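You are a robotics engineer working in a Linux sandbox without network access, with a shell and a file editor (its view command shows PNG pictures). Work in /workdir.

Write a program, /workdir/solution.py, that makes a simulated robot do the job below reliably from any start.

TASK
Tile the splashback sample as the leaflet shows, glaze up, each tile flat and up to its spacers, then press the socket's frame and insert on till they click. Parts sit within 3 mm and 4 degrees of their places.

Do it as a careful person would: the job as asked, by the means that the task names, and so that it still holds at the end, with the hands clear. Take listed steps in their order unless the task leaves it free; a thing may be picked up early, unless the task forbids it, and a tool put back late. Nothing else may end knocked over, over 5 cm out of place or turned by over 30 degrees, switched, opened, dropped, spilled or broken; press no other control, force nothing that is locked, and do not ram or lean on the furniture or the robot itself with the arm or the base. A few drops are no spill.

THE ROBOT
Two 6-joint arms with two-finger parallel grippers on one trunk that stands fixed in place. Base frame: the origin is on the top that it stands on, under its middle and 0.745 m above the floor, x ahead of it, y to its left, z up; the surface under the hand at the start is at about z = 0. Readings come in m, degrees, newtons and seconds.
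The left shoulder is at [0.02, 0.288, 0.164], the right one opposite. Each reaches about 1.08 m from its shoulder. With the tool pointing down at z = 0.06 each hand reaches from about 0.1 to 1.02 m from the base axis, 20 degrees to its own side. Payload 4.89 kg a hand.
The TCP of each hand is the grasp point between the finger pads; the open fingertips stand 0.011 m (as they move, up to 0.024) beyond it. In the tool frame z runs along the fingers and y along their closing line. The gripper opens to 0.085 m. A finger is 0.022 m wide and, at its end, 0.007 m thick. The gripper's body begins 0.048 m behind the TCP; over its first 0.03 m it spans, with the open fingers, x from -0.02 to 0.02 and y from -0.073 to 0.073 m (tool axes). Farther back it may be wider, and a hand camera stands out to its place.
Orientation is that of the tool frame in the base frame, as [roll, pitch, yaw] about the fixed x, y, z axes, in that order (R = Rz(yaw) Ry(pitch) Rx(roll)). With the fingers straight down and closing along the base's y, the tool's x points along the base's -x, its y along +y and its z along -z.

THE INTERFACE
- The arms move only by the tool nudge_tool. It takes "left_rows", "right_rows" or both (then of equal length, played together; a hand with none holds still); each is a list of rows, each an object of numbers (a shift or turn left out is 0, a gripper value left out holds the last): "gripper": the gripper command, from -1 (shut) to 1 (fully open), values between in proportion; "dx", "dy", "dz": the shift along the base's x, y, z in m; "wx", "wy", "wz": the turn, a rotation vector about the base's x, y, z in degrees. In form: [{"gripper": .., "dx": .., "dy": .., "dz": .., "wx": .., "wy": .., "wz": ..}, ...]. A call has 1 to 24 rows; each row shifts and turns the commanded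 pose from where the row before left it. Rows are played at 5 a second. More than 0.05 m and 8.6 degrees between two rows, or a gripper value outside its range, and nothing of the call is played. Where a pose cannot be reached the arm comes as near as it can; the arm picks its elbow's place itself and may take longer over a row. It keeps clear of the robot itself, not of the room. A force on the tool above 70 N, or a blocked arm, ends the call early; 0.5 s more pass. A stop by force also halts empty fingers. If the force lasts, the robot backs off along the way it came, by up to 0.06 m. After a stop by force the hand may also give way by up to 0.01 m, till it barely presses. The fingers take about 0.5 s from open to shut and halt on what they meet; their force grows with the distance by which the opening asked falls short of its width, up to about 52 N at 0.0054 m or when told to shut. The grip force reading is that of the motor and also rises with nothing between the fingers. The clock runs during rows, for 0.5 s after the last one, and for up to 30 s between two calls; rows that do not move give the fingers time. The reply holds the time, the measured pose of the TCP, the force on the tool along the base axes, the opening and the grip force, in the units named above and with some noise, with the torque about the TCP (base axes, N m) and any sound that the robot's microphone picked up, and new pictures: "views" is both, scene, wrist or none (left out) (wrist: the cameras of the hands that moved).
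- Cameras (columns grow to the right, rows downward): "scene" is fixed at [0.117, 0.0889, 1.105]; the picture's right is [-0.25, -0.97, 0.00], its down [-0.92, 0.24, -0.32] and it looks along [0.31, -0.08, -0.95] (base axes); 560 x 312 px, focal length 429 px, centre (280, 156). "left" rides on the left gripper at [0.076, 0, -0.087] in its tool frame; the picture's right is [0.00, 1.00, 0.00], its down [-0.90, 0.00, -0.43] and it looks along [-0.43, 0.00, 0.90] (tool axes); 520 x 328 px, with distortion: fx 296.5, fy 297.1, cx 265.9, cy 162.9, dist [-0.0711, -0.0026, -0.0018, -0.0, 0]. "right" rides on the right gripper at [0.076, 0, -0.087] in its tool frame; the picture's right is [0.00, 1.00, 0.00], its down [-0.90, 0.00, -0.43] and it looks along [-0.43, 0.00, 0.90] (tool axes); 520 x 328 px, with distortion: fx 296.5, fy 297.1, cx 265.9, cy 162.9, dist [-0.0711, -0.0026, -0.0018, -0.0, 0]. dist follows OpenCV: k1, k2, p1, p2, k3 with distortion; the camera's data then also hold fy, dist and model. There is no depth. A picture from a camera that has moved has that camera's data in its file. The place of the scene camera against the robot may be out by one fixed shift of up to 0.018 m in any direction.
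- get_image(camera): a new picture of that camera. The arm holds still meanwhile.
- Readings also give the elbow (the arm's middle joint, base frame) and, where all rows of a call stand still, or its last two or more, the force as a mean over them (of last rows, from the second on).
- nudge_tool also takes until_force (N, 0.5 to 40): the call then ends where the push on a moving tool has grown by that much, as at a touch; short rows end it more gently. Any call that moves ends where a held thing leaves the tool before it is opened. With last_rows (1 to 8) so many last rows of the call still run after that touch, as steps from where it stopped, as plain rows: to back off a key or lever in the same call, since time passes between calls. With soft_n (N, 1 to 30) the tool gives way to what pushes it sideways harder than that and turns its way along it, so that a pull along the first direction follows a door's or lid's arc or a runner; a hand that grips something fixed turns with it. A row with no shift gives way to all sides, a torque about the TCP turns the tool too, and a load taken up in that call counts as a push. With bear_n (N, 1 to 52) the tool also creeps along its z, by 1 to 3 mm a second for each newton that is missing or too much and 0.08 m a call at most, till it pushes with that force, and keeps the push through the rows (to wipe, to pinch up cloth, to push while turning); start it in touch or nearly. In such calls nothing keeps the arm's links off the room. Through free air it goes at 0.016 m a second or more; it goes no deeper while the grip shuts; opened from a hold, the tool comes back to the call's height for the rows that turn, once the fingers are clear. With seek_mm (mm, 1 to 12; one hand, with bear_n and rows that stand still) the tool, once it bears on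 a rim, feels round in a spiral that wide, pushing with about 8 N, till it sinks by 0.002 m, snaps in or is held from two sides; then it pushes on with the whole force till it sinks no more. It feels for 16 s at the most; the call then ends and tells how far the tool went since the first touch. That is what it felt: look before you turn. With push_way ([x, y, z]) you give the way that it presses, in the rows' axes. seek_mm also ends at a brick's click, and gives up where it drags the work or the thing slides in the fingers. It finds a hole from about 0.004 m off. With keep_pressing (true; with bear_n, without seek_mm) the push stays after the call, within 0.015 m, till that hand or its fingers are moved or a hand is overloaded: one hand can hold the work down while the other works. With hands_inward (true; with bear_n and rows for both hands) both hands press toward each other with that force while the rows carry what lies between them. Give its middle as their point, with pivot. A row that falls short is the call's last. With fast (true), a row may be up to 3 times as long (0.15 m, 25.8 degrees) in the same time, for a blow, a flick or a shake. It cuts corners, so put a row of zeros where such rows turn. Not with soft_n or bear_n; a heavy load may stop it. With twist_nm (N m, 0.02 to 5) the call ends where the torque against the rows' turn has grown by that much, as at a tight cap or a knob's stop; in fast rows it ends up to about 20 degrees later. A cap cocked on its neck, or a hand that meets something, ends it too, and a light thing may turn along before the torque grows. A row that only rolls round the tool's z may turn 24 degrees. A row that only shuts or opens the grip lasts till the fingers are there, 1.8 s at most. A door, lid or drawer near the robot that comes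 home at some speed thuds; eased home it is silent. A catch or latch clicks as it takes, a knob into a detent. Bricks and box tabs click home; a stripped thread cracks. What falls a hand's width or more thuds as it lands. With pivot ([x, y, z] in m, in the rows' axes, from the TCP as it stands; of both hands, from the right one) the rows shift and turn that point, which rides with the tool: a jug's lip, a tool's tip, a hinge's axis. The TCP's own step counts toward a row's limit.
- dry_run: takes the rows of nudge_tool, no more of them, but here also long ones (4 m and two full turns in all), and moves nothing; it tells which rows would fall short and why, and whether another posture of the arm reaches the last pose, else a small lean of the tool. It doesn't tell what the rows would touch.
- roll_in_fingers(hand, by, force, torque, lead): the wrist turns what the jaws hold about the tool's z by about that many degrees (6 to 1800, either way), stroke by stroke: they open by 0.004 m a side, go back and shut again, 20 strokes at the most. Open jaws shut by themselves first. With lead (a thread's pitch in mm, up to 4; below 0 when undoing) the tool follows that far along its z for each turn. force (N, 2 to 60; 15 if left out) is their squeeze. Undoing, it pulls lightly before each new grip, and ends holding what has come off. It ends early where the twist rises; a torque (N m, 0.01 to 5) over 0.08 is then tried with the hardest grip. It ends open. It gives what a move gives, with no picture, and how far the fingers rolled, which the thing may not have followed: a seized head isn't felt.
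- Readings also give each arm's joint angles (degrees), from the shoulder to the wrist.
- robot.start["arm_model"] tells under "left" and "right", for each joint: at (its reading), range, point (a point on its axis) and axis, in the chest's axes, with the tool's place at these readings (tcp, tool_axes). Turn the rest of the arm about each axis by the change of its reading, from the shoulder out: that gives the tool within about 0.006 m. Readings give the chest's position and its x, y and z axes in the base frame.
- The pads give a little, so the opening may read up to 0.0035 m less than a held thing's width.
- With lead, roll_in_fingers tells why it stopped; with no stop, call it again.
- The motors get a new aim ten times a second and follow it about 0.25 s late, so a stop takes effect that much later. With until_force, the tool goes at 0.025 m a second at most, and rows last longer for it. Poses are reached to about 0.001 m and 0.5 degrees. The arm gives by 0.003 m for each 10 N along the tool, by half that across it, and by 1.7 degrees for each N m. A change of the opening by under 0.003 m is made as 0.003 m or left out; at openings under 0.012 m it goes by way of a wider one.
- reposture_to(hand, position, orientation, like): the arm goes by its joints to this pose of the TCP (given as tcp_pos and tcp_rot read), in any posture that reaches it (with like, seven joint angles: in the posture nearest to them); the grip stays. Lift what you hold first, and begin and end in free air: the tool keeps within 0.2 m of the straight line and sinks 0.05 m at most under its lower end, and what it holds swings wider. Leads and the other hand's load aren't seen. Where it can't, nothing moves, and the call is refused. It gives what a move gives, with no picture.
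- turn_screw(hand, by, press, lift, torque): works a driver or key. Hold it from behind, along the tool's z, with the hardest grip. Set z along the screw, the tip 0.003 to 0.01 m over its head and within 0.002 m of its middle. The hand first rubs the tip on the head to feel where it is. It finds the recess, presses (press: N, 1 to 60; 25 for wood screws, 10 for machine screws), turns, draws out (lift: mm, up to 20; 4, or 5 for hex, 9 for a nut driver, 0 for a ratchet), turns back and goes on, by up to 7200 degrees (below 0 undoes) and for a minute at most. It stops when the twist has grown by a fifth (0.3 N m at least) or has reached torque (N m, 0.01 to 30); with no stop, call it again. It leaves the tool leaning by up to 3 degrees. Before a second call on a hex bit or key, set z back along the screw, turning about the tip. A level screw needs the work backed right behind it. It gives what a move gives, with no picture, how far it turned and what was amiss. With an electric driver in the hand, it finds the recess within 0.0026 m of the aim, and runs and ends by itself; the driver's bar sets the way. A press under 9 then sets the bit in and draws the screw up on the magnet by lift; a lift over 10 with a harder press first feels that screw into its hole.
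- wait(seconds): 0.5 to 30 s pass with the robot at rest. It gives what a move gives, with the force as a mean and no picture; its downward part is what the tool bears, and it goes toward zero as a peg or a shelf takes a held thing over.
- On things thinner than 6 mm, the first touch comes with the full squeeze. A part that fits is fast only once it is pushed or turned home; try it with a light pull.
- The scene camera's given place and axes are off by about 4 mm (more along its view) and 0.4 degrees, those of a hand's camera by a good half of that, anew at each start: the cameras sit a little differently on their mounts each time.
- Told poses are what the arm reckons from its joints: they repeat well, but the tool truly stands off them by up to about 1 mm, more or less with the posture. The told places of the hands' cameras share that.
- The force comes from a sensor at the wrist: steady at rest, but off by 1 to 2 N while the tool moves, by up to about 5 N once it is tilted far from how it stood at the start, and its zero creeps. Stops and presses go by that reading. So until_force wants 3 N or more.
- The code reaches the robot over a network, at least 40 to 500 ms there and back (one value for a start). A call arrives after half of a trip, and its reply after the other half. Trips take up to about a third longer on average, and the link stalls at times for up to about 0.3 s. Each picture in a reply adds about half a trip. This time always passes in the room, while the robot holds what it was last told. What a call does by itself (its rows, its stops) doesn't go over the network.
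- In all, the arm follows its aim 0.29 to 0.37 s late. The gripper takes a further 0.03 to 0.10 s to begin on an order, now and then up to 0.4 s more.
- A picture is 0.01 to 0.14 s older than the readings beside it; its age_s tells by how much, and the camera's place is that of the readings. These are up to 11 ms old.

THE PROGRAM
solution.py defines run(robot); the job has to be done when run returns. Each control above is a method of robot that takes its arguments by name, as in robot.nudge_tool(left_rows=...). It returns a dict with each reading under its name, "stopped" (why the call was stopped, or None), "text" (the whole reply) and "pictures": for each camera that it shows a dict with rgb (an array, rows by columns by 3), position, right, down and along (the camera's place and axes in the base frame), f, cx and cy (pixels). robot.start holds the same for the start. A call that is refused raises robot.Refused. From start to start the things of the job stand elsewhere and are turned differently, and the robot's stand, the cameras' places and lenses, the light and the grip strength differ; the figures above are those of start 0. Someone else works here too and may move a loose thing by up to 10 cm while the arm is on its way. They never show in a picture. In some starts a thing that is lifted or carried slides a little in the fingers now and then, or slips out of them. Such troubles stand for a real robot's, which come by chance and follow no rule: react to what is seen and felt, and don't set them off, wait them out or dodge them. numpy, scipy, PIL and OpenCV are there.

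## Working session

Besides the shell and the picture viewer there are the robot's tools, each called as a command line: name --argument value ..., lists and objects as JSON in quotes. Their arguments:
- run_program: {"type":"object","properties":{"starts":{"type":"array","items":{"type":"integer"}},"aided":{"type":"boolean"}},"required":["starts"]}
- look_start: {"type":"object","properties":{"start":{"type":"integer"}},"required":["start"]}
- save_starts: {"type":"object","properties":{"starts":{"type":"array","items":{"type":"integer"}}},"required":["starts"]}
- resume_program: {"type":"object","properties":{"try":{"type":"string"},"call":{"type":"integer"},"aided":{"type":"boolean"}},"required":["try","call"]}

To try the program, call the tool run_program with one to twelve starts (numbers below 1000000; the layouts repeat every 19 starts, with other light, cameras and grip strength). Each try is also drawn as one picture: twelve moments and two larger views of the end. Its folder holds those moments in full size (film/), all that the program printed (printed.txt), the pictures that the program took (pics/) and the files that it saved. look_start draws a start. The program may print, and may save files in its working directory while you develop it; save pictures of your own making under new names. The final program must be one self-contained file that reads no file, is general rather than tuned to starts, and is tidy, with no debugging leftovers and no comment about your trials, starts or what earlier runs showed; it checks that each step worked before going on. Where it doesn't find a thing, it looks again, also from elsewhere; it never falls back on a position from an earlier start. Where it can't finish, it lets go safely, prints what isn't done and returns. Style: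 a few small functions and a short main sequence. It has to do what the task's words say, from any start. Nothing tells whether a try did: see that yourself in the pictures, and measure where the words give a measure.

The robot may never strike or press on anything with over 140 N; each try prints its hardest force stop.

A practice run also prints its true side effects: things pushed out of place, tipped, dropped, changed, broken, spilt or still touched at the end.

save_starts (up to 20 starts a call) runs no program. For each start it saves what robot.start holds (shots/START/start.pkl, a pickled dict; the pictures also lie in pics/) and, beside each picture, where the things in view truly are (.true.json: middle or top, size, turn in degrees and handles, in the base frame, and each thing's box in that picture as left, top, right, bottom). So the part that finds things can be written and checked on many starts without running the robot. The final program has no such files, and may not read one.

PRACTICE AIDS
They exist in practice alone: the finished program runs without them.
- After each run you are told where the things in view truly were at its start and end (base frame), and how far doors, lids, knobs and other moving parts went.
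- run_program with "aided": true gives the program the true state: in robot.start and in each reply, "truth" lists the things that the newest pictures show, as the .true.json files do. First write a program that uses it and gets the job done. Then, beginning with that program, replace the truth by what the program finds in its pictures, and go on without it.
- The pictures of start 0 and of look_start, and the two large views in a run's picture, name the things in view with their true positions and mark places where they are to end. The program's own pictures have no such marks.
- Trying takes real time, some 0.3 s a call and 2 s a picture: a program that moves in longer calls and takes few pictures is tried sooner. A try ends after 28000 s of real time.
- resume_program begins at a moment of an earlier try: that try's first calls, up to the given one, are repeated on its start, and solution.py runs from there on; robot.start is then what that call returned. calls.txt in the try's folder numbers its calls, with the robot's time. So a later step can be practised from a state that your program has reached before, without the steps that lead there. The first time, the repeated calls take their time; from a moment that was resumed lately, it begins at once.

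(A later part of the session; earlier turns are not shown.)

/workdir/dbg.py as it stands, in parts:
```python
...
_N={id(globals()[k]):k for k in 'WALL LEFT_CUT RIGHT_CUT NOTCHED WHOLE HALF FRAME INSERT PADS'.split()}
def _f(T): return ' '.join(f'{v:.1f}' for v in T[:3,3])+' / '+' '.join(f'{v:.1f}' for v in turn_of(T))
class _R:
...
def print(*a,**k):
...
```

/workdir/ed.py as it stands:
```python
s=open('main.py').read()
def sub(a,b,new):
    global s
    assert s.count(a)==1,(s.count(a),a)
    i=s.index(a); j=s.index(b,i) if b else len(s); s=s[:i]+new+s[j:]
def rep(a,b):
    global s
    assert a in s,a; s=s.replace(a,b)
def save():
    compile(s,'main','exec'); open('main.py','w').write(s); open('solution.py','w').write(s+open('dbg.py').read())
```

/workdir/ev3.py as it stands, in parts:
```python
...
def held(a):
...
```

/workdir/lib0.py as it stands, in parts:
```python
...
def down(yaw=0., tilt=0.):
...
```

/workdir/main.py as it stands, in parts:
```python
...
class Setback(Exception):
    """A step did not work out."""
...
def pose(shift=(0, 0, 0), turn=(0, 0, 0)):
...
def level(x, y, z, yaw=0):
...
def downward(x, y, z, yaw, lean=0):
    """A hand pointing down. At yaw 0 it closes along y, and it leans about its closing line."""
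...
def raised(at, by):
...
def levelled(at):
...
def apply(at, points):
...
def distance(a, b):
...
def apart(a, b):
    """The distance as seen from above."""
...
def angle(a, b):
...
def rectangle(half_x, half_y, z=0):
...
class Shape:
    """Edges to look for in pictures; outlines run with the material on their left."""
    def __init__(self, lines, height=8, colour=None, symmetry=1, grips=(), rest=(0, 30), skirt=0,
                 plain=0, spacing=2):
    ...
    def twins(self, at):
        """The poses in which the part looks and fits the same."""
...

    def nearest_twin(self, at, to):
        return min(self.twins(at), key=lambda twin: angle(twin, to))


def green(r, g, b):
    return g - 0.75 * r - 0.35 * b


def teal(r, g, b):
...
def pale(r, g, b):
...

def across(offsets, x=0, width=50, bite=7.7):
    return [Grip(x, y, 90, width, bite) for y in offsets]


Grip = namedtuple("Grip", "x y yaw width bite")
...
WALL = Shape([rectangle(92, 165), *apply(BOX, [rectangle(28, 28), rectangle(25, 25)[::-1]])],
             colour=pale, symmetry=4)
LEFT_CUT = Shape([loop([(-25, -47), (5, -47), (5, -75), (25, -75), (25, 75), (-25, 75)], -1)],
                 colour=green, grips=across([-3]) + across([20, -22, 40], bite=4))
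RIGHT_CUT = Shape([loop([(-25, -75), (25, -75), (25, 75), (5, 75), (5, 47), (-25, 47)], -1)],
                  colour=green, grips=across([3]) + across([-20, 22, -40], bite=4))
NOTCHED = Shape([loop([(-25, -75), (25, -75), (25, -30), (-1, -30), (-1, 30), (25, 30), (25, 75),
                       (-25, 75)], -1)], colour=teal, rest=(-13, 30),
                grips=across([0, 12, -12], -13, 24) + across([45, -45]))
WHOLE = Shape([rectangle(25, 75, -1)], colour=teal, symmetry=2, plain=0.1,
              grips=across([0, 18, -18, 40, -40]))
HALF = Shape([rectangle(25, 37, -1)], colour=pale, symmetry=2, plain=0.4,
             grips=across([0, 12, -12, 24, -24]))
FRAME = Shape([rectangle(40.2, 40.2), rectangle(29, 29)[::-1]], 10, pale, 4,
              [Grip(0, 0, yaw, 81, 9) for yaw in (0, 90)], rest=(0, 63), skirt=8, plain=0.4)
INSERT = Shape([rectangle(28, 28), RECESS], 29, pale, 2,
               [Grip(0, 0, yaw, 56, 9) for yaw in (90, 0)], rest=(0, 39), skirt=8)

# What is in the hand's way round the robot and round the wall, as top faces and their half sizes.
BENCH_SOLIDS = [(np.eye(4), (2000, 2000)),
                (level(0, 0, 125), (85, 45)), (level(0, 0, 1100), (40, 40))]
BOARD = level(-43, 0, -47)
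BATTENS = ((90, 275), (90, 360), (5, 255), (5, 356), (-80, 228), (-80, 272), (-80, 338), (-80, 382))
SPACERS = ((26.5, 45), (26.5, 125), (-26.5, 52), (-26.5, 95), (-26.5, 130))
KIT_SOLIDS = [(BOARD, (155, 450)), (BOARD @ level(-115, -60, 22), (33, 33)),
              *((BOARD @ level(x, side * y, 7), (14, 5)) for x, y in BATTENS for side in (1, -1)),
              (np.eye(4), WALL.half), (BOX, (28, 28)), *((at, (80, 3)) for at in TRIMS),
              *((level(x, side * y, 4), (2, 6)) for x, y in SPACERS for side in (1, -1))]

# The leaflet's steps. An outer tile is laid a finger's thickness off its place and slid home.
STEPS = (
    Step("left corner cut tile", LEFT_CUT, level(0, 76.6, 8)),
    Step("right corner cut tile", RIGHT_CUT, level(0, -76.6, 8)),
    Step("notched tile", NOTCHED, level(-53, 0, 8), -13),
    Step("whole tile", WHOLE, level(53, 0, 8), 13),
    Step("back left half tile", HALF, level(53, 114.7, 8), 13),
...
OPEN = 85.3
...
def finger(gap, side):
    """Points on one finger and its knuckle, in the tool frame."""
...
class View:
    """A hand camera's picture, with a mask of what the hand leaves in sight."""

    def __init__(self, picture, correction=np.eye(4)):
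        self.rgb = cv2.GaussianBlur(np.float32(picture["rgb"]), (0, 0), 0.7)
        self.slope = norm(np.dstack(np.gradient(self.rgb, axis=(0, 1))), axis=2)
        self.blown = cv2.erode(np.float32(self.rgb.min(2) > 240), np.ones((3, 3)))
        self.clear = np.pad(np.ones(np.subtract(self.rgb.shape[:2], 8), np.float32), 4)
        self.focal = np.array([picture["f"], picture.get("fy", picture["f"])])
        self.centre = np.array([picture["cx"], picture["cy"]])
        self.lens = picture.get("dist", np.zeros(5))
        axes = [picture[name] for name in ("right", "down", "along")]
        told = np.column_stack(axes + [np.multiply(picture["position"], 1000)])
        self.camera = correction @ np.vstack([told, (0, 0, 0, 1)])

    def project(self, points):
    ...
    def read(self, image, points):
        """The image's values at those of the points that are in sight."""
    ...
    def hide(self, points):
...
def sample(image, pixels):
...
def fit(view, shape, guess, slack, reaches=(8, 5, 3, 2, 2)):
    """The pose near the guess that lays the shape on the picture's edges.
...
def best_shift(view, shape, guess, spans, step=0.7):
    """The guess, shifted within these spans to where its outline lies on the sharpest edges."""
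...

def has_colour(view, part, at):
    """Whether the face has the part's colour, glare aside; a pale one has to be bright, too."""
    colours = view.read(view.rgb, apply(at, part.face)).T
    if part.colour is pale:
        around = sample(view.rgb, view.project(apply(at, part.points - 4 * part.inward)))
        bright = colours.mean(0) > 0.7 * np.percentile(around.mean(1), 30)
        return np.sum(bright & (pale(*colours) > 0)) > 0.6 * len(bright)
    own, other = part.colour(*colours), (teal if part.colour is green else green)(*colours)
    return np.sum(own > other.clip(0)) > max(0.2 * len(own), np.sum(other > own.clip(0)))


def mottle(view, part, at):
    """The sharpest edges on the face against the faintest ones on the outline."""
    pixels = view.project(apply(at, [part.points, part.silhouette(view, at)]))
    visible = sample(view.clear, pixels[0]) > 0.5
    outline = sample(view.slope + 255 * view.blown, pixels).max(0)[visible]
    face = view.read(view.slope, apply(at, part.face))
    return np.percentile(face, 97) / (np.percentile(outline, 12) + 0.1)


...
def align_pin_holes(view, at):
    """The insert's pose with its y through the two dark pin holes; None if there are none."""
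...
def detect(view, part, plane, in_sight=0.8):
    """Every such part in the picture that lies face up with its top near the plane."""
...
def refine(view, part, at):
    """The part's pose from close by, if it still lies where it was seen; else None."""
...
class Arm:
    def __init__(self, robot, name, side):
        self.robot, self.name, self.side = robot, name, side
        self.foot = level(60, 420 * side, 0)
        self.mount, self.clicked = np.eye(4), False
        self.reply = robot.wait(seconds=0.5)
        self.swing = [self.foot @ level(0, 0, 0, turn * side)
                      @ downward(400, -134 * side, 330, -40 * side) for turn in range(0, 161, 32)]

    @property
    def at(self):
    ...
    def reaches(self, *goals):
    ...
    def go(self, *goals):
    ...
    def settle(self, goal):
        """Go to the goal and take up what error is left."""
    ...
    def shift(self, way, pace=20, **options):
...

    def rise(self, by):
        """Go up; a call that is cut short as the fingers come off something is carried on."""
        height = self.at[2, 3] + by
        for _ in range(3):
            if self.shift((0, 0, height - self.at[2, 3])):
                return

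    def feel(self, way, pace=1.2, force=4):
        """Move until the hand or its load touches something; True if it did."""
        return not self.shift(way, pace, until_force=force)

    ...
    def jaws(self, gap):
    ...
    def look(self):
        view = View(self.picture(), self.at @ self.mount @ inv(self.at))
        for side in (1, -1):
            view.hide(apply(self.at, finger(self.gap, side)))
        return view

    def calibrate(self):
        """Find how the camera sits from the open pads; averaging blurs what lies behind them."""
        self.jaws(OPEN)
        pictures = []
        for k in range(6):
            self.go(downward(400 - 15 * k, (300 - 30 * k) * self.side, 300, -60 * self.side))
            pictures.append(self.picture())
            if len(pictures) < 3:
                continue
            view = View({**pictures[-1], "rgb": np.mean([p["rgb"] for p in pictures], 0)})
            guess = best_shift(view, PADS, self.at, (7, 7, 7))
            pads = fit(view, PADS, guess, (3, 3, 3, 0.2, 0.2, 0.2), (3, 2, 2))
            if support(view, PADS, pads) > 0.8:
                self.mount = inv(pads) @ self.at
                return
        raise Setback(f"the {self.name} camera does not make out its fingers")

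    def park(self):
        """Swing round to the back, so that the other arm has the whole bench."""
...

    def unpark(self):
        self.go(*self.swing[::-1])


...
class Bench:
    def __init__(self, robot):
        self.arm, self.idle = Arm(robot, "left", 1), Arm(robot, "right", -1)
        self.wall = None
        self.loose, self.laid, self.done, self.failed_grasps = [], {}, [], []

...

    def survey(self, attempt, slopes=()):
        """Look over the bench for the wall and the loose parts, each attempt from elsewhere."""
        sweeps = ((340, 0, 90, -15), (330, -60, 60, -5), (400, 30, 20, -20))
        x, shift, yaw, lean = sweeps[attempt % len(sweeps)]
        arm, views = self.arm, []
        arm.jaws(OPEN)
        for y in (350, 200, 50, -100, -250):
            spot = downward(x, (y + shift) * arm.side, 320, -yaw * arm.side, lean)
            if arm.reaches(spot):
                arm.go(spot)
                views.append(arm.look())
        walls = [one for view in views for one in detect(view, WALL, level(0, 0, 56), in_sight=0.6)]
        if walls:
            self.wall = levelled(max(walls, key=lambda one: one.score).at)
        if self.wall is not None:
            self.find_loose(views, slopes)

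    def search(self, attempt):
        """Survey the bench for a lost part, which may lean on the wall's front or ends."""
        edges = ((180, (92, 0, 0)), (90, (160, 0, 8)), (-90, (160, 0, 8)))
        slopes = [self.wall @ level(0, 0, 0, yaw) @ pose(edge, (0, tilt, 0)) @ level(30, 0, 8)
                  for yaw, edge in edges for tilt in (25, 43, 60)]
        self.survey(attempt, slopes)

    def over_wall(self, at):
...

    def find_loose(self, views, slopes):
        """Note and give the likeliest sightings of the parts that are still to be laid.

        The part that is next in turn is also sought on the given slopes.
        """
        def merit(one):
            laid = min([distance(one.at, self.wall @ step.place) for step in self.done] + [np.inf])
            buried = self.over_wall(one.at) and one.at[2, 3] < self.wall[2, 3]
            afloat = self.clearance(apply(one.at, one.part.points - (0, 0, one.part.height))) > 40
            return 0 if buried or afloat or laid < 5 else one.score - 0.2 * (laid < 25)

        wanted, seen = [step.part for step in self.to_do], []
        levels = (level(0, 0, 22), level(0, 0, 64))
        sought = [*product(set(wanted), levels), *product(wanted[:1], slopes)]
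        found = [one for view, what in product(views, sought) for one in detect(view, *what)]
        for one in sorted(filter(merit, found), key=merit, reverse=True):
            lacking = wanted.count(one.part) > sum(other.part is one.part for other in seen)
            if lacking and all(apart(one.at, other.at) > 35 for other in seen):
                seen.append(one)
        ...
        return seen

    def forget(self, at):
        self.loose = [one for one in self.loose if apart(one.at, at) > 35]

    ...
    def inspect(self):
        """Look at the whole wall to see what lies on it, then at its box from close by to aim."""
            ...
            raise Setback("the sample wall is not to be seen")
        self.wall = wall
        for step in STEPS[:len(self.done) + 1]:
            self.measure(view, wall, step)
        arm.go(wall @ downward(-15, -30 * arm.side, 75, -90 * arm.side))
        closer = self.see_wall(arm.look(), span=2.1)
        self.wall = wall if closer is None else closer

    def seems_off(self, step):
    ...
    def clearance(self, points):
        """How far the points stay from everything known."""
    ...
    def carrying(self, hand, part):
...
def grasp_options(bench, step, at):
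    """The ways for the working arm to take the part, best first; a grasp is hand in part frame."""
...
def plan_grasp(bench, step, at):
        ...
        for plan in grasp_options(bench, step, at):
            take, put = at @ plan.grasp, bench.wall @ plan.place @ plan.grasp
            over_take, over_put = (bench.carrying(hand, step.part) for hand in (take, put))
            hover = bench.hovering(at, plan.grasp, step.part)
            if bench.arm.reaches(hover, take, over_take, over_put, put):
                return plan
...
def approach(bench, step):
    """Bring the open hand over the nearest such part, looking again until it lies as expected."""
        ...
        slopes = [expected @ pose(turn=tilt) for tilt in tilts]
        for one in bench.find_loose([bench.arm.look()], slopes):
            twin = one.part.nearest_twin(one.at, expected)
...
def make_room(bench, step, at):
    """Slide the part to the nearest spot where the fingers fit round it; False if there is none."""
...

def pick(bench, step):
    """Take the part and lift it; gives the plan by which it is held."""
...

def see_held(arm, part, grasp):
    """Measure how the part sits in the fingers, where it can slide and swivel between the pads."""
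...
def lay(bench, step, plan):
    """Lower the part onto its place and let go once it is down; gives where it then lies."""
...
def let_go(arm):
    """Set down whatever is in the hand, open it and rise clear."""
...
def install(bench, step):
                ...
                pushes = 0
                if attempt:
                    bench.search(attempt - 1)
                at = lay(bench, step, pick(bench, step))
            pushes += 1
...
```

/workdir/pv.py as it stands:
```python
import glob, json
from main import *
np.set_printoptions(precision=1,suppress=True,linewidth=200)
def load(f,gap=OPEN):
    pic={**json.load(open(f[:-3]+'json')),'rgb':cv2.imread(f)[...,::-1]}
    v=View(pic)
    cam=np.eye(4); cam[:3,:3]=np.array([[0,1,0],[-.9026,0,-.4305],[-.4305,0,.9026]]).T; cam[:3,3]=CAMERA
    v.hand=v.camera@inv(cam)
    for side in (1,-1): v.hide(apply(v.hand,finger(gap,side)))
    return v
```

```bash
cd /workdir; cat >> pv.py <<'EOF'
import pickle
def loadpk(f):
    d=pickle.load(open(f,'rb')); rgb=cv2.imdecode(d['pic']['rgb'],1)
    v=View({**d['pic'],'rgb':rgb},d['at']@d['mount']@inv(d['at'])); v.hand=d['at']; v.raw=rgb; v.truth=d['truth']
    for s in (1,-1): v.hide(apply(d['at'],finger(d['gap'],s)))
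    return v
EOF
grep -n "159$" -B3 runs/018_start40/log.txt | cut -c1-150 | head -8; python3 - <<'EOF'
from pv import *
ims=[]
for f in sorted(glob.glob('runs/018_start40/v*.pkl')):
    v=loadpk(f)
    t=[t for t in v.truth if t['name']=='notched tile' and t['tilt']>100]
    if t:
        p=v.project(np.array([t[0]['centre']])*1000)[0].astype(int)
        if 70<p[0]<450 and 70<p[1]<200 and len(ims)<2: print(f,v.rgb[p[1]+30,p[0]]); ims.append(cv2.resize(v.raw[p[1]-70:p[1]+70,p[0]-70:p[0]+70,::-1],None,fx=2.5,fy=2.5,interpolation=cv2.INTER_CUBIC))
for n in (557,560):
    f=f'runs/025_start190140/pics/{n}_left.png'; v=load(f); p=v.project(np.array([[104,-118,15.]]))[0].astype(int)
    print(v.rgb[p[1],p[0]])
    ims.append(cv2.resize(cv2.imread(f)[p[1]-35:p[1]+35,p[0]-35:p[0]+35],None,fx=5,fy=5,interpolation=cv2.INTER_CUBIC))
cv2.imwrite('v/a.png',np.hstack(ims))
EOF
```

```text
195-#134 t253.0 go<inspect r5  [382.1 -83.9 259.3] [-179.9  -10.   -87.3] F [ 0.  -0.8  0.6] g 21.3 0.1  
196-#135 t254.7 jaws<inspect r2  [382.  -83.9 259.3] [-179.9   -9.9  -87.3] F [-0.1 -0.9  0.6] g 85.1 0.1  
197-#136 get_image look<inspect
198:   TRUE notched tile (0.322, -0.28, 0.023) -85.0 159
runs/018_start40/v0142.pkl [197.7 155.3 127.6]
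runs/018_start40/v0145.pkl [187.8 147.6 115.4]
[94.4 95.  97. ]
[ 98.4  97.3 100.3]
```

View /workdir/v/a.png

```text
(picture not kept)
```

```bash
cd /workdir; python3 - <<'EOF'
from pv import *
rows=[]
for d in sorted(glob.glob('runs/022*')+glob.glob('runs/020*')+glob.glob('runs/018*')+glob.glob('runs/017*')+glob.glob('runs/016*')):
    R={'half tile':[], 'socket frame':[], 'socket insert':[], 'back':[]}
    for f in sorted(glob.glob(d+'/v*.pkl'))[::2]:
        v=loadpk(f)
        for t in v.truth:
            k='back' if t['tilt']>150 else t['name']
            if k not in R or (k!='back' and t['tilt']>3): continue
            part={'half tile':HALF,'socket frame':FRAME,'socket insert':INSERT,'back':WHOLE}[k]
            at=level(*np.array(t['centre'])*1000+(0,0,part.height/2),t['yaw']+90)
            pts=part.face if k!='back' else np.array([(x,y,0) for x in(-10,0,10) for y in(-55,-45,45,55)])
            c=v.read(v.rgb,apply(at,pts))
            if len(c)>.8*len(pts): R[k].append(np.median(c[:,1]/c[:,0]))
    if R['half tile']: rows.append((d[5:],R))
for k in ('half tile','socket frame','socket insert','back'):
    a=np.concatenate([r[k] for _,r in rows]); print(k,len(a),[round(x,3).item() for x in np.percentile(a,[0,.2,1,5,50,95,100])])
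print(sorted(round(np.percentile(r['half tile'],10),2).item() for _,r in rows))
print([(np.percentile(r['half tile'],[10,50,90])*100) for n,r in rows if n=='018_start40'])
v=load('runs/025_start190140/pics/557_left.png'); v2=load('runs/025_start190140/pics/560_left.png')
for h in (22,23,24,25):
    S=Shape([rectangle(h,h,-1)],29,symmetry=4)
    print(h,[fit(w,S,best_shift(w,S,level(104,-118,29,43),(7,7,0)),(5,5,30,.01,.01,3),(3,2,2,2))[:3,3] for w in (v,v2)])
EOF
```

```text
half tile 1275 [0.85, 0.86, 0.87, 0.891, 0.945, 1.01, 1.047]
socket frame 244 [0.906, 0.908, 0.915, 0.939, 0.987, 1.05, 1.07]
socket insert 250 [0.905, 0.906, 0.914, 0.943, 0.985, 1.05, 1.073]
back 11 [0.781, 0.781, 0.781, 0.781, 0.787, 0.79, 0.79]
[0.8700000047683716, 0.8700000047683716, 0.8700000047683716, 0.8799999952316284, 0.8999999761581421, 0.9100000262260437, 0.9100000262260437, 0.9100000262260437, 0.9100000262260437, 0.9200000166893005, 0.9200000166893005, 0.9200000166893005, 0.9200000166893005, 0.9200000166893005, 0.9200000166893005, 0.9200000166893005, 0.9200000166893005, 0.9200000166893005, 0.9300000071525574, 0.9300000071525574, 0.9300000071525574, 0.9300000071525574, 0.9300000071525574, 0.9300000071525574, 0.9300000071525574, 0.9300000071525574, 0.9300000071525574, 0.9300000071525574, 0.9399999976158142, 0.9399999976158142, 0.9399999976158142, 0.9399999976158142, 0.949999988079071, 0.9599999785423279]
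[array([91.1, 92.3, 97.9])]
22 [array([ 104.5, -115.6,   29.4]), array([ 104.2, -117.8,   28.3])]
23 [array([  95.4, -118.2,   14. ]), array([ 115.9, -120.4,   42.7])]
24 [array([ 116. , -112.1,   38.8]), array([ 113.7, -119.8,   38. ])]
25 [array([ 110.6, -114.2,   30.3]), array([ 107.3, -117.8,   26.7])]
```

```bash
cd /workdir; python3 - <<'EOF'
from pv import *
import re
RIM=WALL.points[WALL.side<4]+4*WALL.inward[WALL.side<4]
R={'half tile':[], 'socket frame':[], 'back':[]}; W=[]
for d in sorted(glob.glob('runs/022*')+glob.glob('runs/020*')+glob.glob('runs/018*')+glob.glob('runs/017*')+glob.glob('runs/016*')):
    white={}
    ins=set(map(int,re.findall(r'#(\d+) get_image look<inspect',open(d+'/log.txt').read())))
    for f in sorted(glob.glob(d+'/v*.pkl')):
        v=loadpk(f); cam=tuple(pickle.load(open(f,'rb'))['mount'][:3,3])
        w=[t for t in v.truth if t['name']=='sample wall block']
        if int(f[-8:-4]) in ins and v.hand[2,3]>200 and w:
            c=np.median(v.read(v.rgb,apply(level(*np.array(w[0]['centre'])[:2]*1000,56,w[0]['yaw']+90),RIM)),0); white[cam]=c/c.mean(); W.append(np.r_[c/c.mean(),c.max()/100])
        if cam not in white: continue
        for t in v.truth:
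            k='back' if t['tilt']>150 else t['name']
            if k not in R or (k!='back' and t['tilt']>3): continue
            part={'half tile':HALF,'socket frame':FRAME,'back':WHOLE}[k]
            at=level(*np.array(t['centre'])*1000+(0,0,part.height/2),t['yaw']+90)
            pts=part.face if k!='back' else np.array([(x,y,0) for x in(-10,0,10) for y in(-55,-45,45,55)])
            c=v.read(v.rgb,apply(at,pts))/white[cam]
            if len(c)>.8*len(pts): R[k].append([np.percentile(c[:,1]/c[:,0],40),np.median(c[:,2]/c[:,1])])
np.set_printoptions(precision=3)
for k,a in R.items(): print(k,len(a)); print(np.percentile(a,[0,.2,1,5,50,95,100],axis=0).T)
print(np.percentile(W,[0,5,50,95,100],axis=0).T)
EOF
```

```text
half tile 2279
[[0.914 0.929 0.937 0.952 0.98  1.035 1.089]
 [0.832 0.856 0.867 0.883 0.917 1.015 1.097]]
socket frame 437
[[0.975 0.977 0.985 0.994 1.021 1.049 1.089]
 [0.984 0.986 0.992 1.005 1.036 1.079 1.116]]
back 21
[[0.821 0.821 0.821 0.822 0.834 0.84  0.841]
 [0.847 0.847 0.848 0.85  0.867 0.877 0.882]]
[[0.971 0.998 1.051 1.099 1.114]
 [0.99  0.997 1.009 1.021 1.035]
 [0.885 0.896 0.94  0.979 1.009]
 [1.217 1.495 1.834 2.24  2.513]]
```

```bash
cd /workdir; cp solution.py main_025.py; python3 - <<'EOF'
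from ed import *
rep('''    def nearest_twin(self, at, to):
        return min(self.twins(at), key=lambda twin: angle(twin, to))
''','''    def nearest_twin(self, at, to):
        return min(self.twins(at), key=lambda twin: angle(twin, to))

    def tile_back(self, offsets):
        """This tile face down, to be gripped across at these offsets."""
        return Shape([self.lines[0][::-1] * (-1, 1, 1)], self.height, unglazed, self.symmetry,
                     across(offsets), rest=(-self.rest[0], self.rest[1]), plain=0.4)
''')
rep('''def across(offsets''','''def cream(r, g, b):
    return np.minimum(pale(r, g, b), 8 * g - 7 * r)


def unglazed(r, g, b):
    return np.minimum(pale(r, g, b), 7 * r - 8 * g)


def slate(r, g, b):
    return np.min([150 - g, 8 * g - 7 * r, 8 * r - 7 * g, 8 * b - 7 * g], 0)


def across(offsets''')
rep('HALF = Shape([rectangle(25, 37, -1)], colour=pale,','HALF = Shape([rectangle(25, 37, -1)], colour=cream,')
rep('''             colour=pale, symmetry=4)
''','''             colour=pale, symmetry=4)
RIM = Shape([rectangle(88, 161)]).points
''')
rep('''rest=(0, 39), skirt=8)
''','''rest=(0, 39), skirt=8)

# The parts as they look face down. Their grips leave the face's first grip free for the other hand.
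BACKS = {
    LEFT_CUT: LEFT_CUT.tile_back([27, -33, 50]),
    RIGHT_CUT: RIGHT_CUT.tile_back([-27, 33, -50]),
    NOTCHED: NOTCHED.tile_back([43, -43]),
    WHOLE: WHOLE.tile_back([30, -30, 50, -50]),
    HALF: HALF.tile_back([27, -27]),
    INSERT: Shape([rectangle(22, 22, -1)], 29, slate, 4,
                  [Grip(0, 0, yaw, 44, 9) for yaw in (0, 90)], rest=(0, 20), skirt=20, plain=0.2),
}
''')
rep('''    def __init__(self, picture, correction=np.eye(4)):
''','''    def __init__(self, picture, correction=np.eye(4), white=1):
        self.white = white
''')
sub('def has_colour','def mottle','''def has_colour(view, part, at):
    """Whether the face has the part's colour, glare aside; a light one has to be bright, too."""
    colours = view.read(view.rgb, apply(at, part.face))
    if part.colour in (green, teal):
        own, other = part.colour(*colours.T), (teal if part.colour is green else green)(*colours.T)
        return np.sum(own > other.clip(0)) > max(0.2 * len(own), np.sum(other > own.clip(0)))
    matching = part.colour(*(colours / view.white).T) > 0
    if part.colour is not slate:
        around = sample(view.rgb, view.project(apply(at, part.points - 4 * part.inward)))
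        matching &= colours.mean(1) > 0.7 * np.percentile(around.mean(1), 30)
    return matching.sum() > 0.6 * len(colours)


''')
rep('''        self.mount, self.clicked = np.eye(4), False
''','''        self.mount, self.white, self.clicked = np.eye(4), 1, False
''')
rep('''for turn in range(0, 161, 32)]
''','''for turn in range(0, 161, 32)]
        self.facing = downward(300, -120, 260, 20 - 90 * side, 90) @ level(0, 0, -20)
''')
rep('self.at @ self.mount @ inv(self.at))','self.at @ self.mount @ inv(self.at), self.white)')
rep('''    def calibrate(self):''','''    def balance(self, views, wall):
        """Take the wall's rim for white, in these views and the next."""
        rim = np.median(np.vstack([view.read(view.rgb, apply(wall, RIM)) for view in views]), 0)
        self.white = rim / rim.mean()
        for view in views:
            view.white = self.white

    def calibrate(self):''')
rep('''        self.wall = None
        self.loose,''','''        self.wall, self.wall_seen_by = None, {}
        self.loose,''')
rep('def survey(self, attempt, slopes=()):','def survey(self, attempt, parts=(), slopes=()):')
rep('''            self.find_loose(views, slopes)''','''            arm.balance(views, self.wall)
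            self.find_loose(views, parts, slopes)''')
rep('''    def search(self, attempt):
        """Survey the bench for a lost part, which may lean on the wall's front or ends."""''','''    def search(self, attempt, parts):
        """Survey the bench for lost parts, which may lean on the wall's front or ends."""''')
rep('self.survey(attempt, slopes)','self.survey(attempt, parts, slopes)')
sub('    def find_loose','    def forget','''    def merit(self, one):
        """The sighting's score; none where no loose part can lie, as in the leaflet's drawings."""
        x, y, z = apply(inv(self.wall), one.at[:3, 3])
        laid = min([distance(one.at, self.wall @ step.place) for step in self.done] + [np.inf])
        drawn, buried = x > 110 and abs(y) < 250, self.over_wall(one.at) and z < 0
        afloat = self.clearance(apply(one.at, one.part.points - (0, 0, one.part.height))) > 40
        return 0 if drawn or buried or afloat or laid < 5 else one.score - 0.2 * (laid < 25)

    def find_loose(self, views, parts, slopes):
        """Note and give the likeliest sightings of the parts that are still to be laid.

        The given parts are sought on the given slopes as well.
        """
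        wanted, seen = [step.part for step in self.to_do], []
        levels = (level(0, 0, 22), level(0, 0, 64))
        sought = [*product({*wanted, *parts}, levels), *product(parts, slopes)]
        found = [one for view, what in product(views, sought) for one in detect(view, *what)]
        for one in sorted(filter(self.merit, found), key=self.merit, reverse=True):
            lacking = max(wanted.count(one.part), 1) > sum(other.part is one.part for other in seen)
            if lacking and all(apart(one.at, other.at) > 35 for other in seen):
                seen.append(one)
        for one in seen:
            self.forget(one.at)
        self.loose += seen
        return seen

''')
rep('''        self.wall = wall
        for step in STEPS[:len''','''        self.wall = wall
        arm.balance([view], wall)
        for step in STEPS[:len''')
rep('''        self.wall = wall if closer is None else closer
''','''        self.wall = self.wall_seen_by[arm] = wall if closer is None else closer
''')
rep('bench.find_loose([bench.arm.look()], slopes)','bench.find_loose([bench.arm.look()], [step.part], slopes)')
sub('def pick(','def see_held','''def take(bench, arm, part, plan, at):
    """Close the fingers on the part, after a last look from close by; gives where it is."""
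    arm.jaws(plan.opening)
    arm.go(at @ plan.grasp @ level(0, 0, -50))
    bench.failed_grasps.append(plan.key)
    if arm.feel(34 * arm.at[:3, 2], pace=5, force=6):
        raise Setback("the hand met something on its way")
    at = refine(arm.look(), part, at)
    if at is None:
        bench.failed_grasps.pop()
        raise Setback("it is no longer where it was seen")
    arm.settle(at @ plan.grasp @ level(0, 0, -16))
    arm.feel(16 * arm.at[:3, 2], pace=2, force=5)
    if distance(arm.at, at @ plan.grasp) > 3:
        raise Setback("the fingers did not get round it")
    arm.jaws(plan.width - 8)
    if abs(arm.gap - plan.width) > 4:
        raise Setback("the fingers did not close on it")
    bench.failed_grasps.clear()
    return at


def pick(bench, step):
    """Take the part and lift it; gives the plan by which it is held."""
    plan, at = approach(bench, step)
    if plan.room < 0.5 and make_room(bench, step, at):
        plan, at = approach(bench, step)
    arm = bench.arm
    at = take(bench, arm, step.part, plan, at)
    if not arm.shift((0, 0, 15), pace=4):
        raise Setback(arm.reply["stopped"])
    arm.go(bench.carrying(arm.at, step.part), bench.carrying(levelled(at) @ plan.grasp, step.part))
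    return plan


def receive(bench, step, at):
    """With the idle hand, take hold of the part that is held out at this pose; gives the plan."""
    arm = bench.idle
    arm.go(arm.facing @ level(0, 0, -70))
    if step.part is INSERT:
        at = align_pin_holes(arm.look(), at)
    if at is None:
        raise Setback("its pin holes are not to be seen")
    options = grasp_options(bench, step, raised(bench.wall, 200))
    plan = min((plan for plan in options if plan.key == (step.name, 0, 0)),
               key=lambda plan: angle(at @ plan.grasp, arm.facing))
    take(bench, arm, step.part, plan, at)
    return plan


def hand_over(bench, step, grasp):
    """Pass the part, held by its back, to the other hand; gives the plan by which that holds it."""
    giver, taker = bench.arm, bench.idle
    giver.go(raised(giver.at, 100), giver.swing[0])
    taker.unpark()
    try:
        giver.go(giver.facing)
        face = giver.at @ inv(grasp) @ pose((0, 0, -step.part.height), (0, 180, 0))
        plan = receive(bench, step, face)
        bench.arm, bench.idle = taker, giver
        bench.wall = bench.wall_seen_by.get(taker, bench.wall)
        return plan
    finally:
        bench.idle.withdraw()
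        bench.arm.go(bench.arm.swing[0])


def fetch(bench, step, attempt):
    """Get the part into a hand, face up; every other search for it looks for its back, too."""
    back = BACKS.get(step.part) if attempt % 2 else None
    if attempt:
        bench.search(attempt - 1, [step.part, back] if back else [step.part])
    if not any(one.part is back for one in bench.loose):
        return pick(bench, step)
    plan = pick(bench, step._replace(part=back))
    return hand_over(bench, step, see_held(bench.arm, back, plan.grasp))


# ---------------------------------------------------------------- putting in place

''')
rep('''    def unpark(self):''','''    def withdraw(self):
        """Open the hand, draw it back along its fingers and park."""
        self.jaws(OPEN)
        self.back_off(-60 * self.at[:3, 2])
        self.park()

    def unpark(self):''')
sub('    def rise(self, by):','    def feel(','''    def back_off(self, way):
        """Move away; a call that is cut short as the fingers come off something is carried on."""
        goal = self.at[:3, 3] + way
        for _ in range(3):
            if self.shift((goal - self.at[:3, 3]) * np.not_equal(way, 0)):
                return

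    def rise(self, by):
        self.back_off((0, 0, by))

''')
rep('''                if attempt:
                    bench.search(attempt - 1)
                at = lay(bench, step, pick(bench, step))''','''                at = lay(bench, step, fetch(bench, step, attempt))''')
rep('''            take, put = at @ plan.grasp, bench.wall @ plan.place @ plan.grasp
            over_take, over_put = (bench.carrying(hand, step.part) for hand in (take, put))''','''            get, put = at @ plan.grasp, bench.wall @ plan.place @ plan.grasp
            over_get, over_put = (bench.carrying(hand, step.part) for hand in (get, put))''')
rep('reaches(hover, take, over_take, over_put, put)','reaches(hover, get, over_get, over_put, put)')
d=open('dbg.py').read().replace("def _f(T)","_N.update({id(b):_N[id(a)]+'_BACK' for a,b in BACKS.items()})\ndef _f(T)"); open('dbg.py','w').write(d)
save()
EOF
cat > flip.py <<'EOF'


# ======== practice of the handover: lay each part face down first, then let the program go on
_install = install
_FB = BACKS.get(FRAME) or Shape(FRAME.lines, 10, pale, 4, [Grip(0, 0, 90, 81, 9)], rest=(0, 63), skirt=8)
_N[id(_FB)] = 'FRAME_BACK'
def install(bench, step):
    back = BACKS.get(step.part, _FB)
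    if STEPS.index(step) in (0, 1, 2, 3, 4, 7, 9):
        try:
            was = min((o.at for o in bench.loose if o.part is step.part), key=lambda a: distance(a, bench.wall @ step.place))
            plan = pick(bench, step)
            plan = hand_over(bench, step._replace(part=back), see_held(bench.arm, step.part, plan.grasp))
            to = levelled(was) if step.part is not INSERT else bench.wall @ level(-140, 200 * bench.arm.side, 0, 30)
            to = min((to, to @ level(0, 0, 0, 180)), key=lambda t: angle(t @ plan.grasp, downward(0, 0, 0, -70 * bench.arm.side)))
            bench.arm.go(bench.carrying(to @ plan.grasp, back))
            let_go(bench.arm)
            print('laid face down:', step.name)
        except Setback as s:
            print('HARNESS', step.name, s); let_go(bench.arm)
        bench.inspect()
        _fetch_from[0] = 1
    _install(bench, step)
    _fetch_from[0] = 0
_fetch, _fetch_from = fetch, [0]
def fetch(bench, step, attempt): return _fetch(bench, step, attempt + _fetch_from[0])
EOF
cat main.py dbg.py flip.py > solution.py; awk 'length>100 {print FNR": "$0}' main.py; cat lg.sh; cat vv.py
```

```text
#!/bin/bash
# lg.sh run [from to]: short log
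L=$(ls runs/$1*/log.txt | head -1)
if [ -n "$2" ]; then sed -n "/^#$2 /,/^#$3 /p" $L | sed -E 's/ +/ /g; s/\[ /[/g; s/ \]/]/g; s/ t[0-9.]+ / /' | cut -c1-170
else awk '/^#/{n=$1} /CHECK|CLOSE|PRINT|HELD|PLAN|cpu/{print n,$0}' $L | sed -E 's/ +/ /g; s/Grip.*//; s/(CHECK [0-9]+ ).*\|/\1/; s/stopped in row . \(/(/; s/; the commanded.*//' | cut -c1-150; fi
import pickle,glob,sys,cv2,numpy as np
import main as M
from main import *
np.set_printoptions(precision=1,suppress=True,linewidth=170)
NM={'sample wall block':WALL,'left corner cut tile':LEFT_CUT,'right corner cut tile':RIGHT_CUT,'notched tile':NOTCHED,'whole tile':WHOLE,'half tile':HALF,'socket frame':FRAME,'socket insert':INSERT}
def f(T): return ' '.join(f'{v:.1f}' for v in T[:3,3])+' / '+' '.join(f'{v:.1f}' for v in turn_of(T))
def load(run,n=None):
    fn=run if n is None else glob.glob(f'runs/{run}*/v{n:04d}.pkl')[0]
    d=pickle.load(open(fn,'rb')); pic={**d['pic'],'rgb':cv2.imdecode(d['pic']['rgb'],1)}
    v=View(pic,d['at']@d['mount']@inv(d['at']))
    for s in (1,-1): v.hide(apply(d['at'],finger(d['gap'],s)))
    v.d=d; v.raw=pic['rgb']; v.fn=fn[5:-4]; return v
def truths(v,name):
    P=NM[name]; return [level(*(np.array(t['centre'])*1000+(0,0,P.height/2 if P is not WALL else 16)),t['yaw']+90) for t in v.d['truth'] if t['name']==name]
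def draw(v,items=(),S=1.5,mask=False):
    im=v.raw*(0.6+0.4*v.clear[...,None]) if mask else v.raw
    im=cv2.resize(np.uint8(im),None,fx=S,fy=S,interpolation=cv2.INTER_CUBIC)[:,:,::-1].copy()
    for sh,T in items:
        for u in (v.project(apply(T,sh.points))+.5)*S-.5: cv2.circle(im,(int(round(u[0])),int(round(u[1]))),0,(0,0,255),1)
    cv2.putText(im,v.fn,(3,14),0,0.45,(0,255,255),1)
    return im
def mont(ims,cols=2,out='v/a.png'):
    ims=list(ims)
    while len(ims)%cols: ims.append(ims[0]*0)
    cv2.imwrite(out,np.vstack([np.hstack(ims[i:i+cols]) for i in range(0,len(ims),cols)]))
if __name__=='__main__':
    cols,S=int(sys.argv[1]),float(sys.argv[2]); L=[]
    for a in sys.argv[3:]:
        r,ns=a.split(':'); L+=[draw(load(r,int(n)),S=S) for n in ns.split(',')]
    mont(L,cols)
```

run_program --starts '[0,211]' --aided true

```text
start 0: the program ran to its end; ended at 1475 s after 707 calls; force stops 0; side effects: none; picture: runs/026_start0/film.png
truly, at the start (base frame, m): sample wall block middle [0.428, 0.06, 0.04], turned -90.0 degrees; left corner cut tile middle [0.475, 0.365, 0.02], turned -90.0 degrees; right corner cut tile middle [0.475, -0.245, 0.02], turned -90.0 degrees; whole tile middle [0.39, 0.365, 0.02], turned -90.0 degrees; notched tile middle [0.39, -0.245, 0.02], turned -90.0 degrees; half tile middle [0.305, 0.42, 0.02], turned -90.0 degrees; half tile middle [0.305, 0.31, 0.02], turned -90.0 degrees; half tile middle [0.305, -0.19, 0.02], turned -90.0 degrees; half tile middle [0.305, -0.3, 0.02], turned -90.0 degrees; socket frame middle [0.256, 0.134, 0.014], turned -80.0 degrees; socket insert middle [0.211, -0.074, 0.019], turned -92.0 degrees; splashback leaflet middle [0.649, 0.097, 0.133], turned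 -89.0 degrees; tiling kit board middle [0.385, 0.06, 0.016], turned -90.0 degrees
truly, at the end (base frame, m): sample wall block middle [0.428, 0.06, 0.04], turned -90.0 degrees; left corner cut tile middle [0.428, 0.137, 0.06], turned -89.0 degrees; right corner cut tile middle [0.429, -0.018, 0.06], turned -90.0 degrees; whole tile middle [0.485, 0.269, 0.033], turned -35.0 degrees; notched tile middle [0.376, 0.059, 0.06], turned -90.0 degrees; half tile middle [0.305, 0.42, 0.02], turned -90.0 degrees; half tile middle [0.305, 0.31, 0.02], turned -90.0 degrees; half tile middle [0.305, -0.19, 0.02], turned -90.0 degrees; half tile middle [0.305, -0.3, 0.02], turned -90.0 degrees; socket frame middle [0.256, 0.134, 0.014], turned -80.0 degrees; socket insert middle [0.211, -0.074, 0.019], turned -91.0 degrees; tiling kit board middle [0.385, 0.06, 0.016], turned -90.0 degrees; splashback leaflet middle [0.652, 0.097, 0.133], turned -90.0 degrees
HARNESS left corner cut tile the right hand fell short of its goal
HARNESS right corner cut tile the right hand fell short of its goal
HARNESS notched tile the right hand fell short of its goal
HARNESS whole tile the right hand fell short of its goal
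whole tile: the right hand fell short of its goal
whole tile: it is not to be seen
whole tile: the fingers did not get round it
whole tile: it is not to be seen
whole tile: the right hand fell short of its goal
whole tile: it is not to be seen
whole tile: it is not to be seen
whole tile: it is not to be seen
whole tile: it is not to be seen
whole tile: it is not to be seen
whole tile: it is not to be seen
whole tile: it is not to be seen
Stopped: gave up on the whole tile
Not done: right corner cut tile, whole tile, back left half tile, front left half tile, back right half tile, front right half tile, socket frame, socket insert

start 211: the program ran to its end; ended at 1767 s after 856 calls; force stops 0; side effects: none; picture: runs/026_start211/film.png
truly, at the start (base frame, m): sample wall block middle [0.395, -0.034, 0.04], turned -87.0 degrees; left corner cut tile middle [0.428, 0.272, 0.02], turned -87.0 degrees; right corner cut tile middle [0.456, -0.337, 0.02], turned -87.0 degrees; whole tile middle [0.343, 0.269, 0.02], turned -87.0 degrees; notched tile middle [0.371, -0.341, 0.02], turned -87.0 degrees; half tile middle [0.256, 0.32, 0.02], turned -87.0 degrees; half tile middle [0.261, 0.21, 0.02], turned -87.0 degrees; half tile middle [0.283, -0.29, 0.02], turned -87.0 degrees; half tile middle [0.288, -0.4, 0.02], turned -87.0 degrees; socket frame middle [0.144, 0.223, 0.01], turned 63.0 degrees; socket insert middle [0.223, 0.124, 0.024], turned -178.0 degrees; splashback leaflet middle [0.643, -0.04, 0.133], turned -90.0 degrees; tiling kit board middle [0.352, -0.036, 0.016], turned -87.0 degrees
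truly, at the end (base frame, m): sample wall block middle [0.395, -0.034, 0.04], turned -87.0 degrees; left corner cut tile middle [0.392, 0.042, 0.06], turned -88.0 degrees; right corner cut tile middle [0.398, -0.111, 0.06], turned -87.0 degrees; whole tile middle [0.448, -0.032, 0.06], turned -88.0 degrees; notched tile middle [0.343, -0.038, 0.06], turned -87.0 degrees; half tile middle [0.337, 0.078, 0.06], turned -88.0 degrees; half tile middle [0.442, 0.083, 0.06], turned -88.0 degrees; half tile middle [0.453, -0.146, 0.06], turned -88.0 degrees; half tile middle [0.347, -0.151, 0.06], turned -87.0 degrees; socket frame middle [0.371, -0.035, 0.069], turned 3.0 degrees; socket insert middle [0.371, -0.035, 0.063], turned 92.0 degrees
HARNESS left corner cut tile the right hand fell short of its goal
HARNESS right corner cut tile it is no longer where it was seen
HARNESS notched tile the right hand fell short of its goal
HARNESS whole tile the right hand fell short of its goal
HARNESS back left half tile the right hand fell short of its goal
HARNESS front right half tile the right hand fell short of its goal
HARNESS socket insert the fingers did not close on it
The sample is tiled and the socket is on.
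```

```bash
cd /workdir; grep -n -B3 "PRINT HARNESS" runs/026_start211/log.txt | grep -v TRUE | sed -E 's/ +/ /g; s/\[ /[/g; s/ t[0-9.]+ / /; s/^[0-9]+.//' | cut -c1-170 | head -36
```

```text
#64 go<park<withdraw<hand_over r24 [393.3 -652.4 329.8] [-180. 0.2 167.2] F [-0.3 -0.2 0.2] g 85.3 0.0 
#65 go<park<withdraw<hand_over r21 [-271.3 -681.1 329.9] [179.8 0.3 60.3] F [-0.5 -0.7 0.2] g 85.3 0.1 
#66 go<hand_over l13 [459.9 285.9 330.1] [179.8 0.2 140. ] F [-0.2 -0.2 -1.2] g 50.0 35.7 
PRINT HARNESS left corner cut tile the right hand fell short of its goal
--
#167 go<park<withdraw<hand_over l24 [355.4 720.7 330. ] [-179.9 0.3 -156.1] F [0.4 -0.6 -0.3] g 85.3 0.1 
#168 go<park<withdraw<hand_over l19 [-271.3 682.2 330.1] [-179.8 0.3 -60.5] F [-0.2 -0.1 -0.2] g 85.3 0.0 
#169 go<hand_over r15 [460.3 -286.3 330.5] [179.7 2.3 -138.7] F [-0.7 0.2 -1.2] g 50.0 35.3 
PRINT HARNESS right corner cut tile it is no longer where it was seen
--
#256 go<park<withdraw<hand_over l24 [-4.2 821.3 329.2] [-180. 0.3 -103.1] F [0.1 -0.2 -0.1] g 85.3 0.0 
#257 go<park<withdraw<hand_over l9 [-270.9 682.1 329.4] [179.8 0.1 -60.3] F [0.7 -0.4 -0.1] g 85.3 0.1 
#258 go<hand_over r15 [460. -286.1 330. ] [-179.9 0.2 -140.1] F [-0.9 0. -0.9] g 24.1 35.4 
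PRINT HARNESS notched tile the right hand fell short of its goal
--
#352 go<park<withdraw<hand_over r24 [393.1 -654. 329.9] [179.8 0.2 166.6] F [-0.4 -1.6 -0.6] g 85.3 0.0 
#353 go<park<withdraw<hand_over r21 [-271.1 -682.3 329.8] [179.8 0.2 60.3] F [-0.4 -0.1 -0.5] g 85.3 0.0 
#354 go<hand_over l13 [460.3 286.6 329.5] [-179.7 -0.1 140. ] F [0. -0.4 -1.8] g 50.0 35.8 
PRINT HARNESS whole tile the right hand fell short of its goal
--
#446 go<park<withdraw<hand_over r24 [392.6 -653.2 328.9] [179.6 0.2 166.8] F [-0.2 0.1 -1.1] g 85.3 0.2 
#447 go<park<withdraw<hand_over r21 [-271.4 -681.6 329.4] [179.8 0.5 60.4] F [-0.2 -0.4 -0.5] g 85.3 0.1 
#448 go<hand_over l13 [460. 285.6 330.4] [-179.9 0.2 140.2] F [-0.4 -0.9 -0.8] g 50.0 35.3 
PRINT HARNESS back left half tile the right hand fell short of its goal
--
#626 go<park<withdraw<hand_over r24 [394.6 -653.9 330. ] [179.7 0. 167.2] F [-0.1 0.3 -1.4] g 85.3 0.0 
#627 go<park<withdraw<hand_over r21 [-269.1 -682.5 330. ] [179.6 0.3 60.2] F [-0.2 0.6 -0.4] g 85.3 0.1 
#628 go<hand_over l13 [460. 286.2 330.1] [179.7 0. 140.2] F [0.4 -0.6 -1.3] g 50.0 35.7 
PRINT HARNESS front right half tile the right hand fell short of its goal
--
#789 go<park<withdraw<hand_over l24 [-271.5 682.4 329.5] [-179.7 0.3 -60.1] F [-0.2 -0.9 -0.3] g 84.7 0.0 
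#790 go<park<withdraw<hand_over l1 [-271.6 682.4 329.5] [-179.8 0.3 -60.2] F [-0.4 -0.7 -0.4] g 84.7 0.0 
#791 go<hand_over r15 [460.6 -286.6 330.6] [-179.9 2.2 -138.9] F [-1. 0. -0.9] g 56.1 34.9 
PRINT HARNESS socket insert the fingers did not close on it
```

```bash
cd /workdir; for r in "54 62" "154 165" "250 253" "776 787"; do ./lg.sh 026_start211 $r | grep -v "TRUE\|unpark" | sed 's/<hand_over//' | cut -c1-135; echo; done; python3 vv.py 3 0.8 026_start211:$(grep -oP '#\K\d+(?= get_image look<take<receive)' runs/026_start211/log.txt | paste -sd,)
```

```text
#54 pick l4 [429. 269. 52.1] [179.9 0.3 92.7] F [0.2 -0.1 -1.4] g 50.0 35.5 
#55 go<pick l4 [429.2 268.9 105.2] [180. 0.1 92.2] F [0.1 -0.2 -1.1] g 50.0 35.4 
#56 get_image look<see_held
 see see_held LEFT_CUT 1.00 at 428.8 271.8 92.5 / -0.3 0.0 2.3
 HELD LEFT_CUT 47.0 305.3 37.5 / -0.1 0.0 -0.1 slid -0.3 -0.1 0.5 / -0.0 0.0 0.1
#57 go l10 [458.9 286. 329.9] [-179.9 0. 140.2] F [0. 0.1 -1.4] g 50.0 35.4 
#60 go l13 [293.5 -101.4 260.1] [161.5 89.6 91.4] F [-1.5 0.1 1.8] g 50.0 35.3 
#61 go<receive r15 [334.4 -207.2 262.1] [149.3 86.6 -102.] F [2.2 3.3 -0.7] g 85.3 0.1 {'right hand out of reach, approached as far as 
#62 jaws<withdraw r2 [334.5 -207.2 262.] [148.8 86.5 -102.6] F [2. 3.4 -0.8] g 85.3 0.1 

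#154 go<pick r4 [455.8 -333.9 105.] [179.8 0. -87.3] F [-0.7 -0.3 -1.8] g 50.0 35.8 
#155 get_image look<see_held
 see see_held RIGHT_CUT 1.00 at 456.0 -336.9 92.3 / 0.4 0.2 2.8
 HELD RIGHT_CUT 47.3 -304.8 37.0 / 0.0 0.2 0.2 slid 0.1 -0.0 0.2 / 0.0 0.0 0.1
#156 go r11 [459.8 -286.9 329.8] [-180. 0.4 -140.2] F [-0.6 -0.5 -1.3] g 50.0 35.1 
#159 go r15 [307.9 -137.6 259.7] [152.8 87.4 -97.4] F [1.6 3.1 -1.6] g 50.0 35.3 
#160 go<receive l13 [269.3 -35.8 259.5] [-133.7 89.9 156.2] F [-1.5 -0.9 2.9] g 85.3 0.1 
#161 jaws<take<receive l2 [269.3 -35.8 259.5] [-119.2 89.9 170.7] F [-1.7 -0.8 2.9] g 59.2 0.0 
#162 go<take<receive l3 [279.8 -59.7 226.8] [-27.7 87.5 -97.8] F [-1.7 -0.6 2.7] g 59.2 0.1 
#163 feel<take<receive l7 {'until_force': 6} [291.5 -91.8 228.] [-28. 87.5 -98.1] F [-1.2 -0.8 2.8] g 59.2 0.1 
#164 get_image look<take<receive
 see refine<take RIGHT_CUT_BACK 0.78 at 300.9 -118.3 255.2 / 19.7 -118.8 -113.7
#165 jaws<withdraw l2 [291.4 -91.8 227.9] [-28.3 87.5 -98.4] F [-1.5 -0.8 2.6] g 85.3 0.0 

#250 go r11 [459.6 -286.2 329.9] [180. -0.2 -139.8] F [-0.6 -0.1 -2.1] g 24.1 35.3 
#253 go r15 [310.7 -141.8 261.4] [144.9 87.5 -106.7] F [2.6 3.4 -1.8] g 24.1 35.8 {'right hand out of reach, approached as far as the a

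#776 go<take<receive l14 [273. -41.5 257.4] [88. 1.4 20.5] F [-2.1 -1.7 2.2] g 53.0 0.2 
#777 feel<take<receive l7 {'until_force': 6} [284.6 -72.5 259.] [88. 1.5 20.5] F [-2.1 -1.5 2.4] g 53.0 0.0 
#778 get_image look<take<receive
 see refine<take INSERT_BACK 0.87 at 295.8 -96.5 259.7 / -91.3 -15.5 16.2
#779 go<settle<take<receive l2 [286.3 -69.4 258.1] [88. 0.7 19.8] F [-2.3 -1.6 2.3] g 53.0 0.1 
#780 settle<take<receive l2 [286.4 -69.4 258.1] [88. 0.7 19.8] F [-2.1 -1.6 2.5] g 53.0 0.2 
#781 settle<take<receive l2 [286.4 -69.6 259.1] [88. 0.7 19.8] F [-1.8 -1.6 2.6] g 53.0 0.0 
#782 settle<take<receive l2 [285.2 -69.3 258.9] [88. 0.7 20.3] F [-1.9 -1.9 2.3] g 53.0 0.0 
#783 settle<take<receive l2 [285.2 -69.3 258.9] [88. 0.7 20.3] F [-1.8 -1.7 2.1] g 53.0 0.0 
#784 feel<take<receive l9 {'until_force': 5} [290.7 -84.6 259.9] [88. 0.7 20.3] F [-1.6 -1.3 2.3] g 53.0 0.1 
#785 jaws<take<receive l2 [289.9 -81.8 260.1] [88. 0.8 20.3] F [-3.5 6.8 2.9] g 36.4 1.0 
#786 jaws<withdraw l2 [291.5 -84.9 259.8] [87.7 0.4 20.3] F [-2.1 -1.4 2.5] g 84.7 0.0 
#787 back_off<withdraw l3 [270.3 -28.6 257.4] [87.7 0.4 20.4] F [-1.8 -1.9 2.5] g 84.7 0.1 
```

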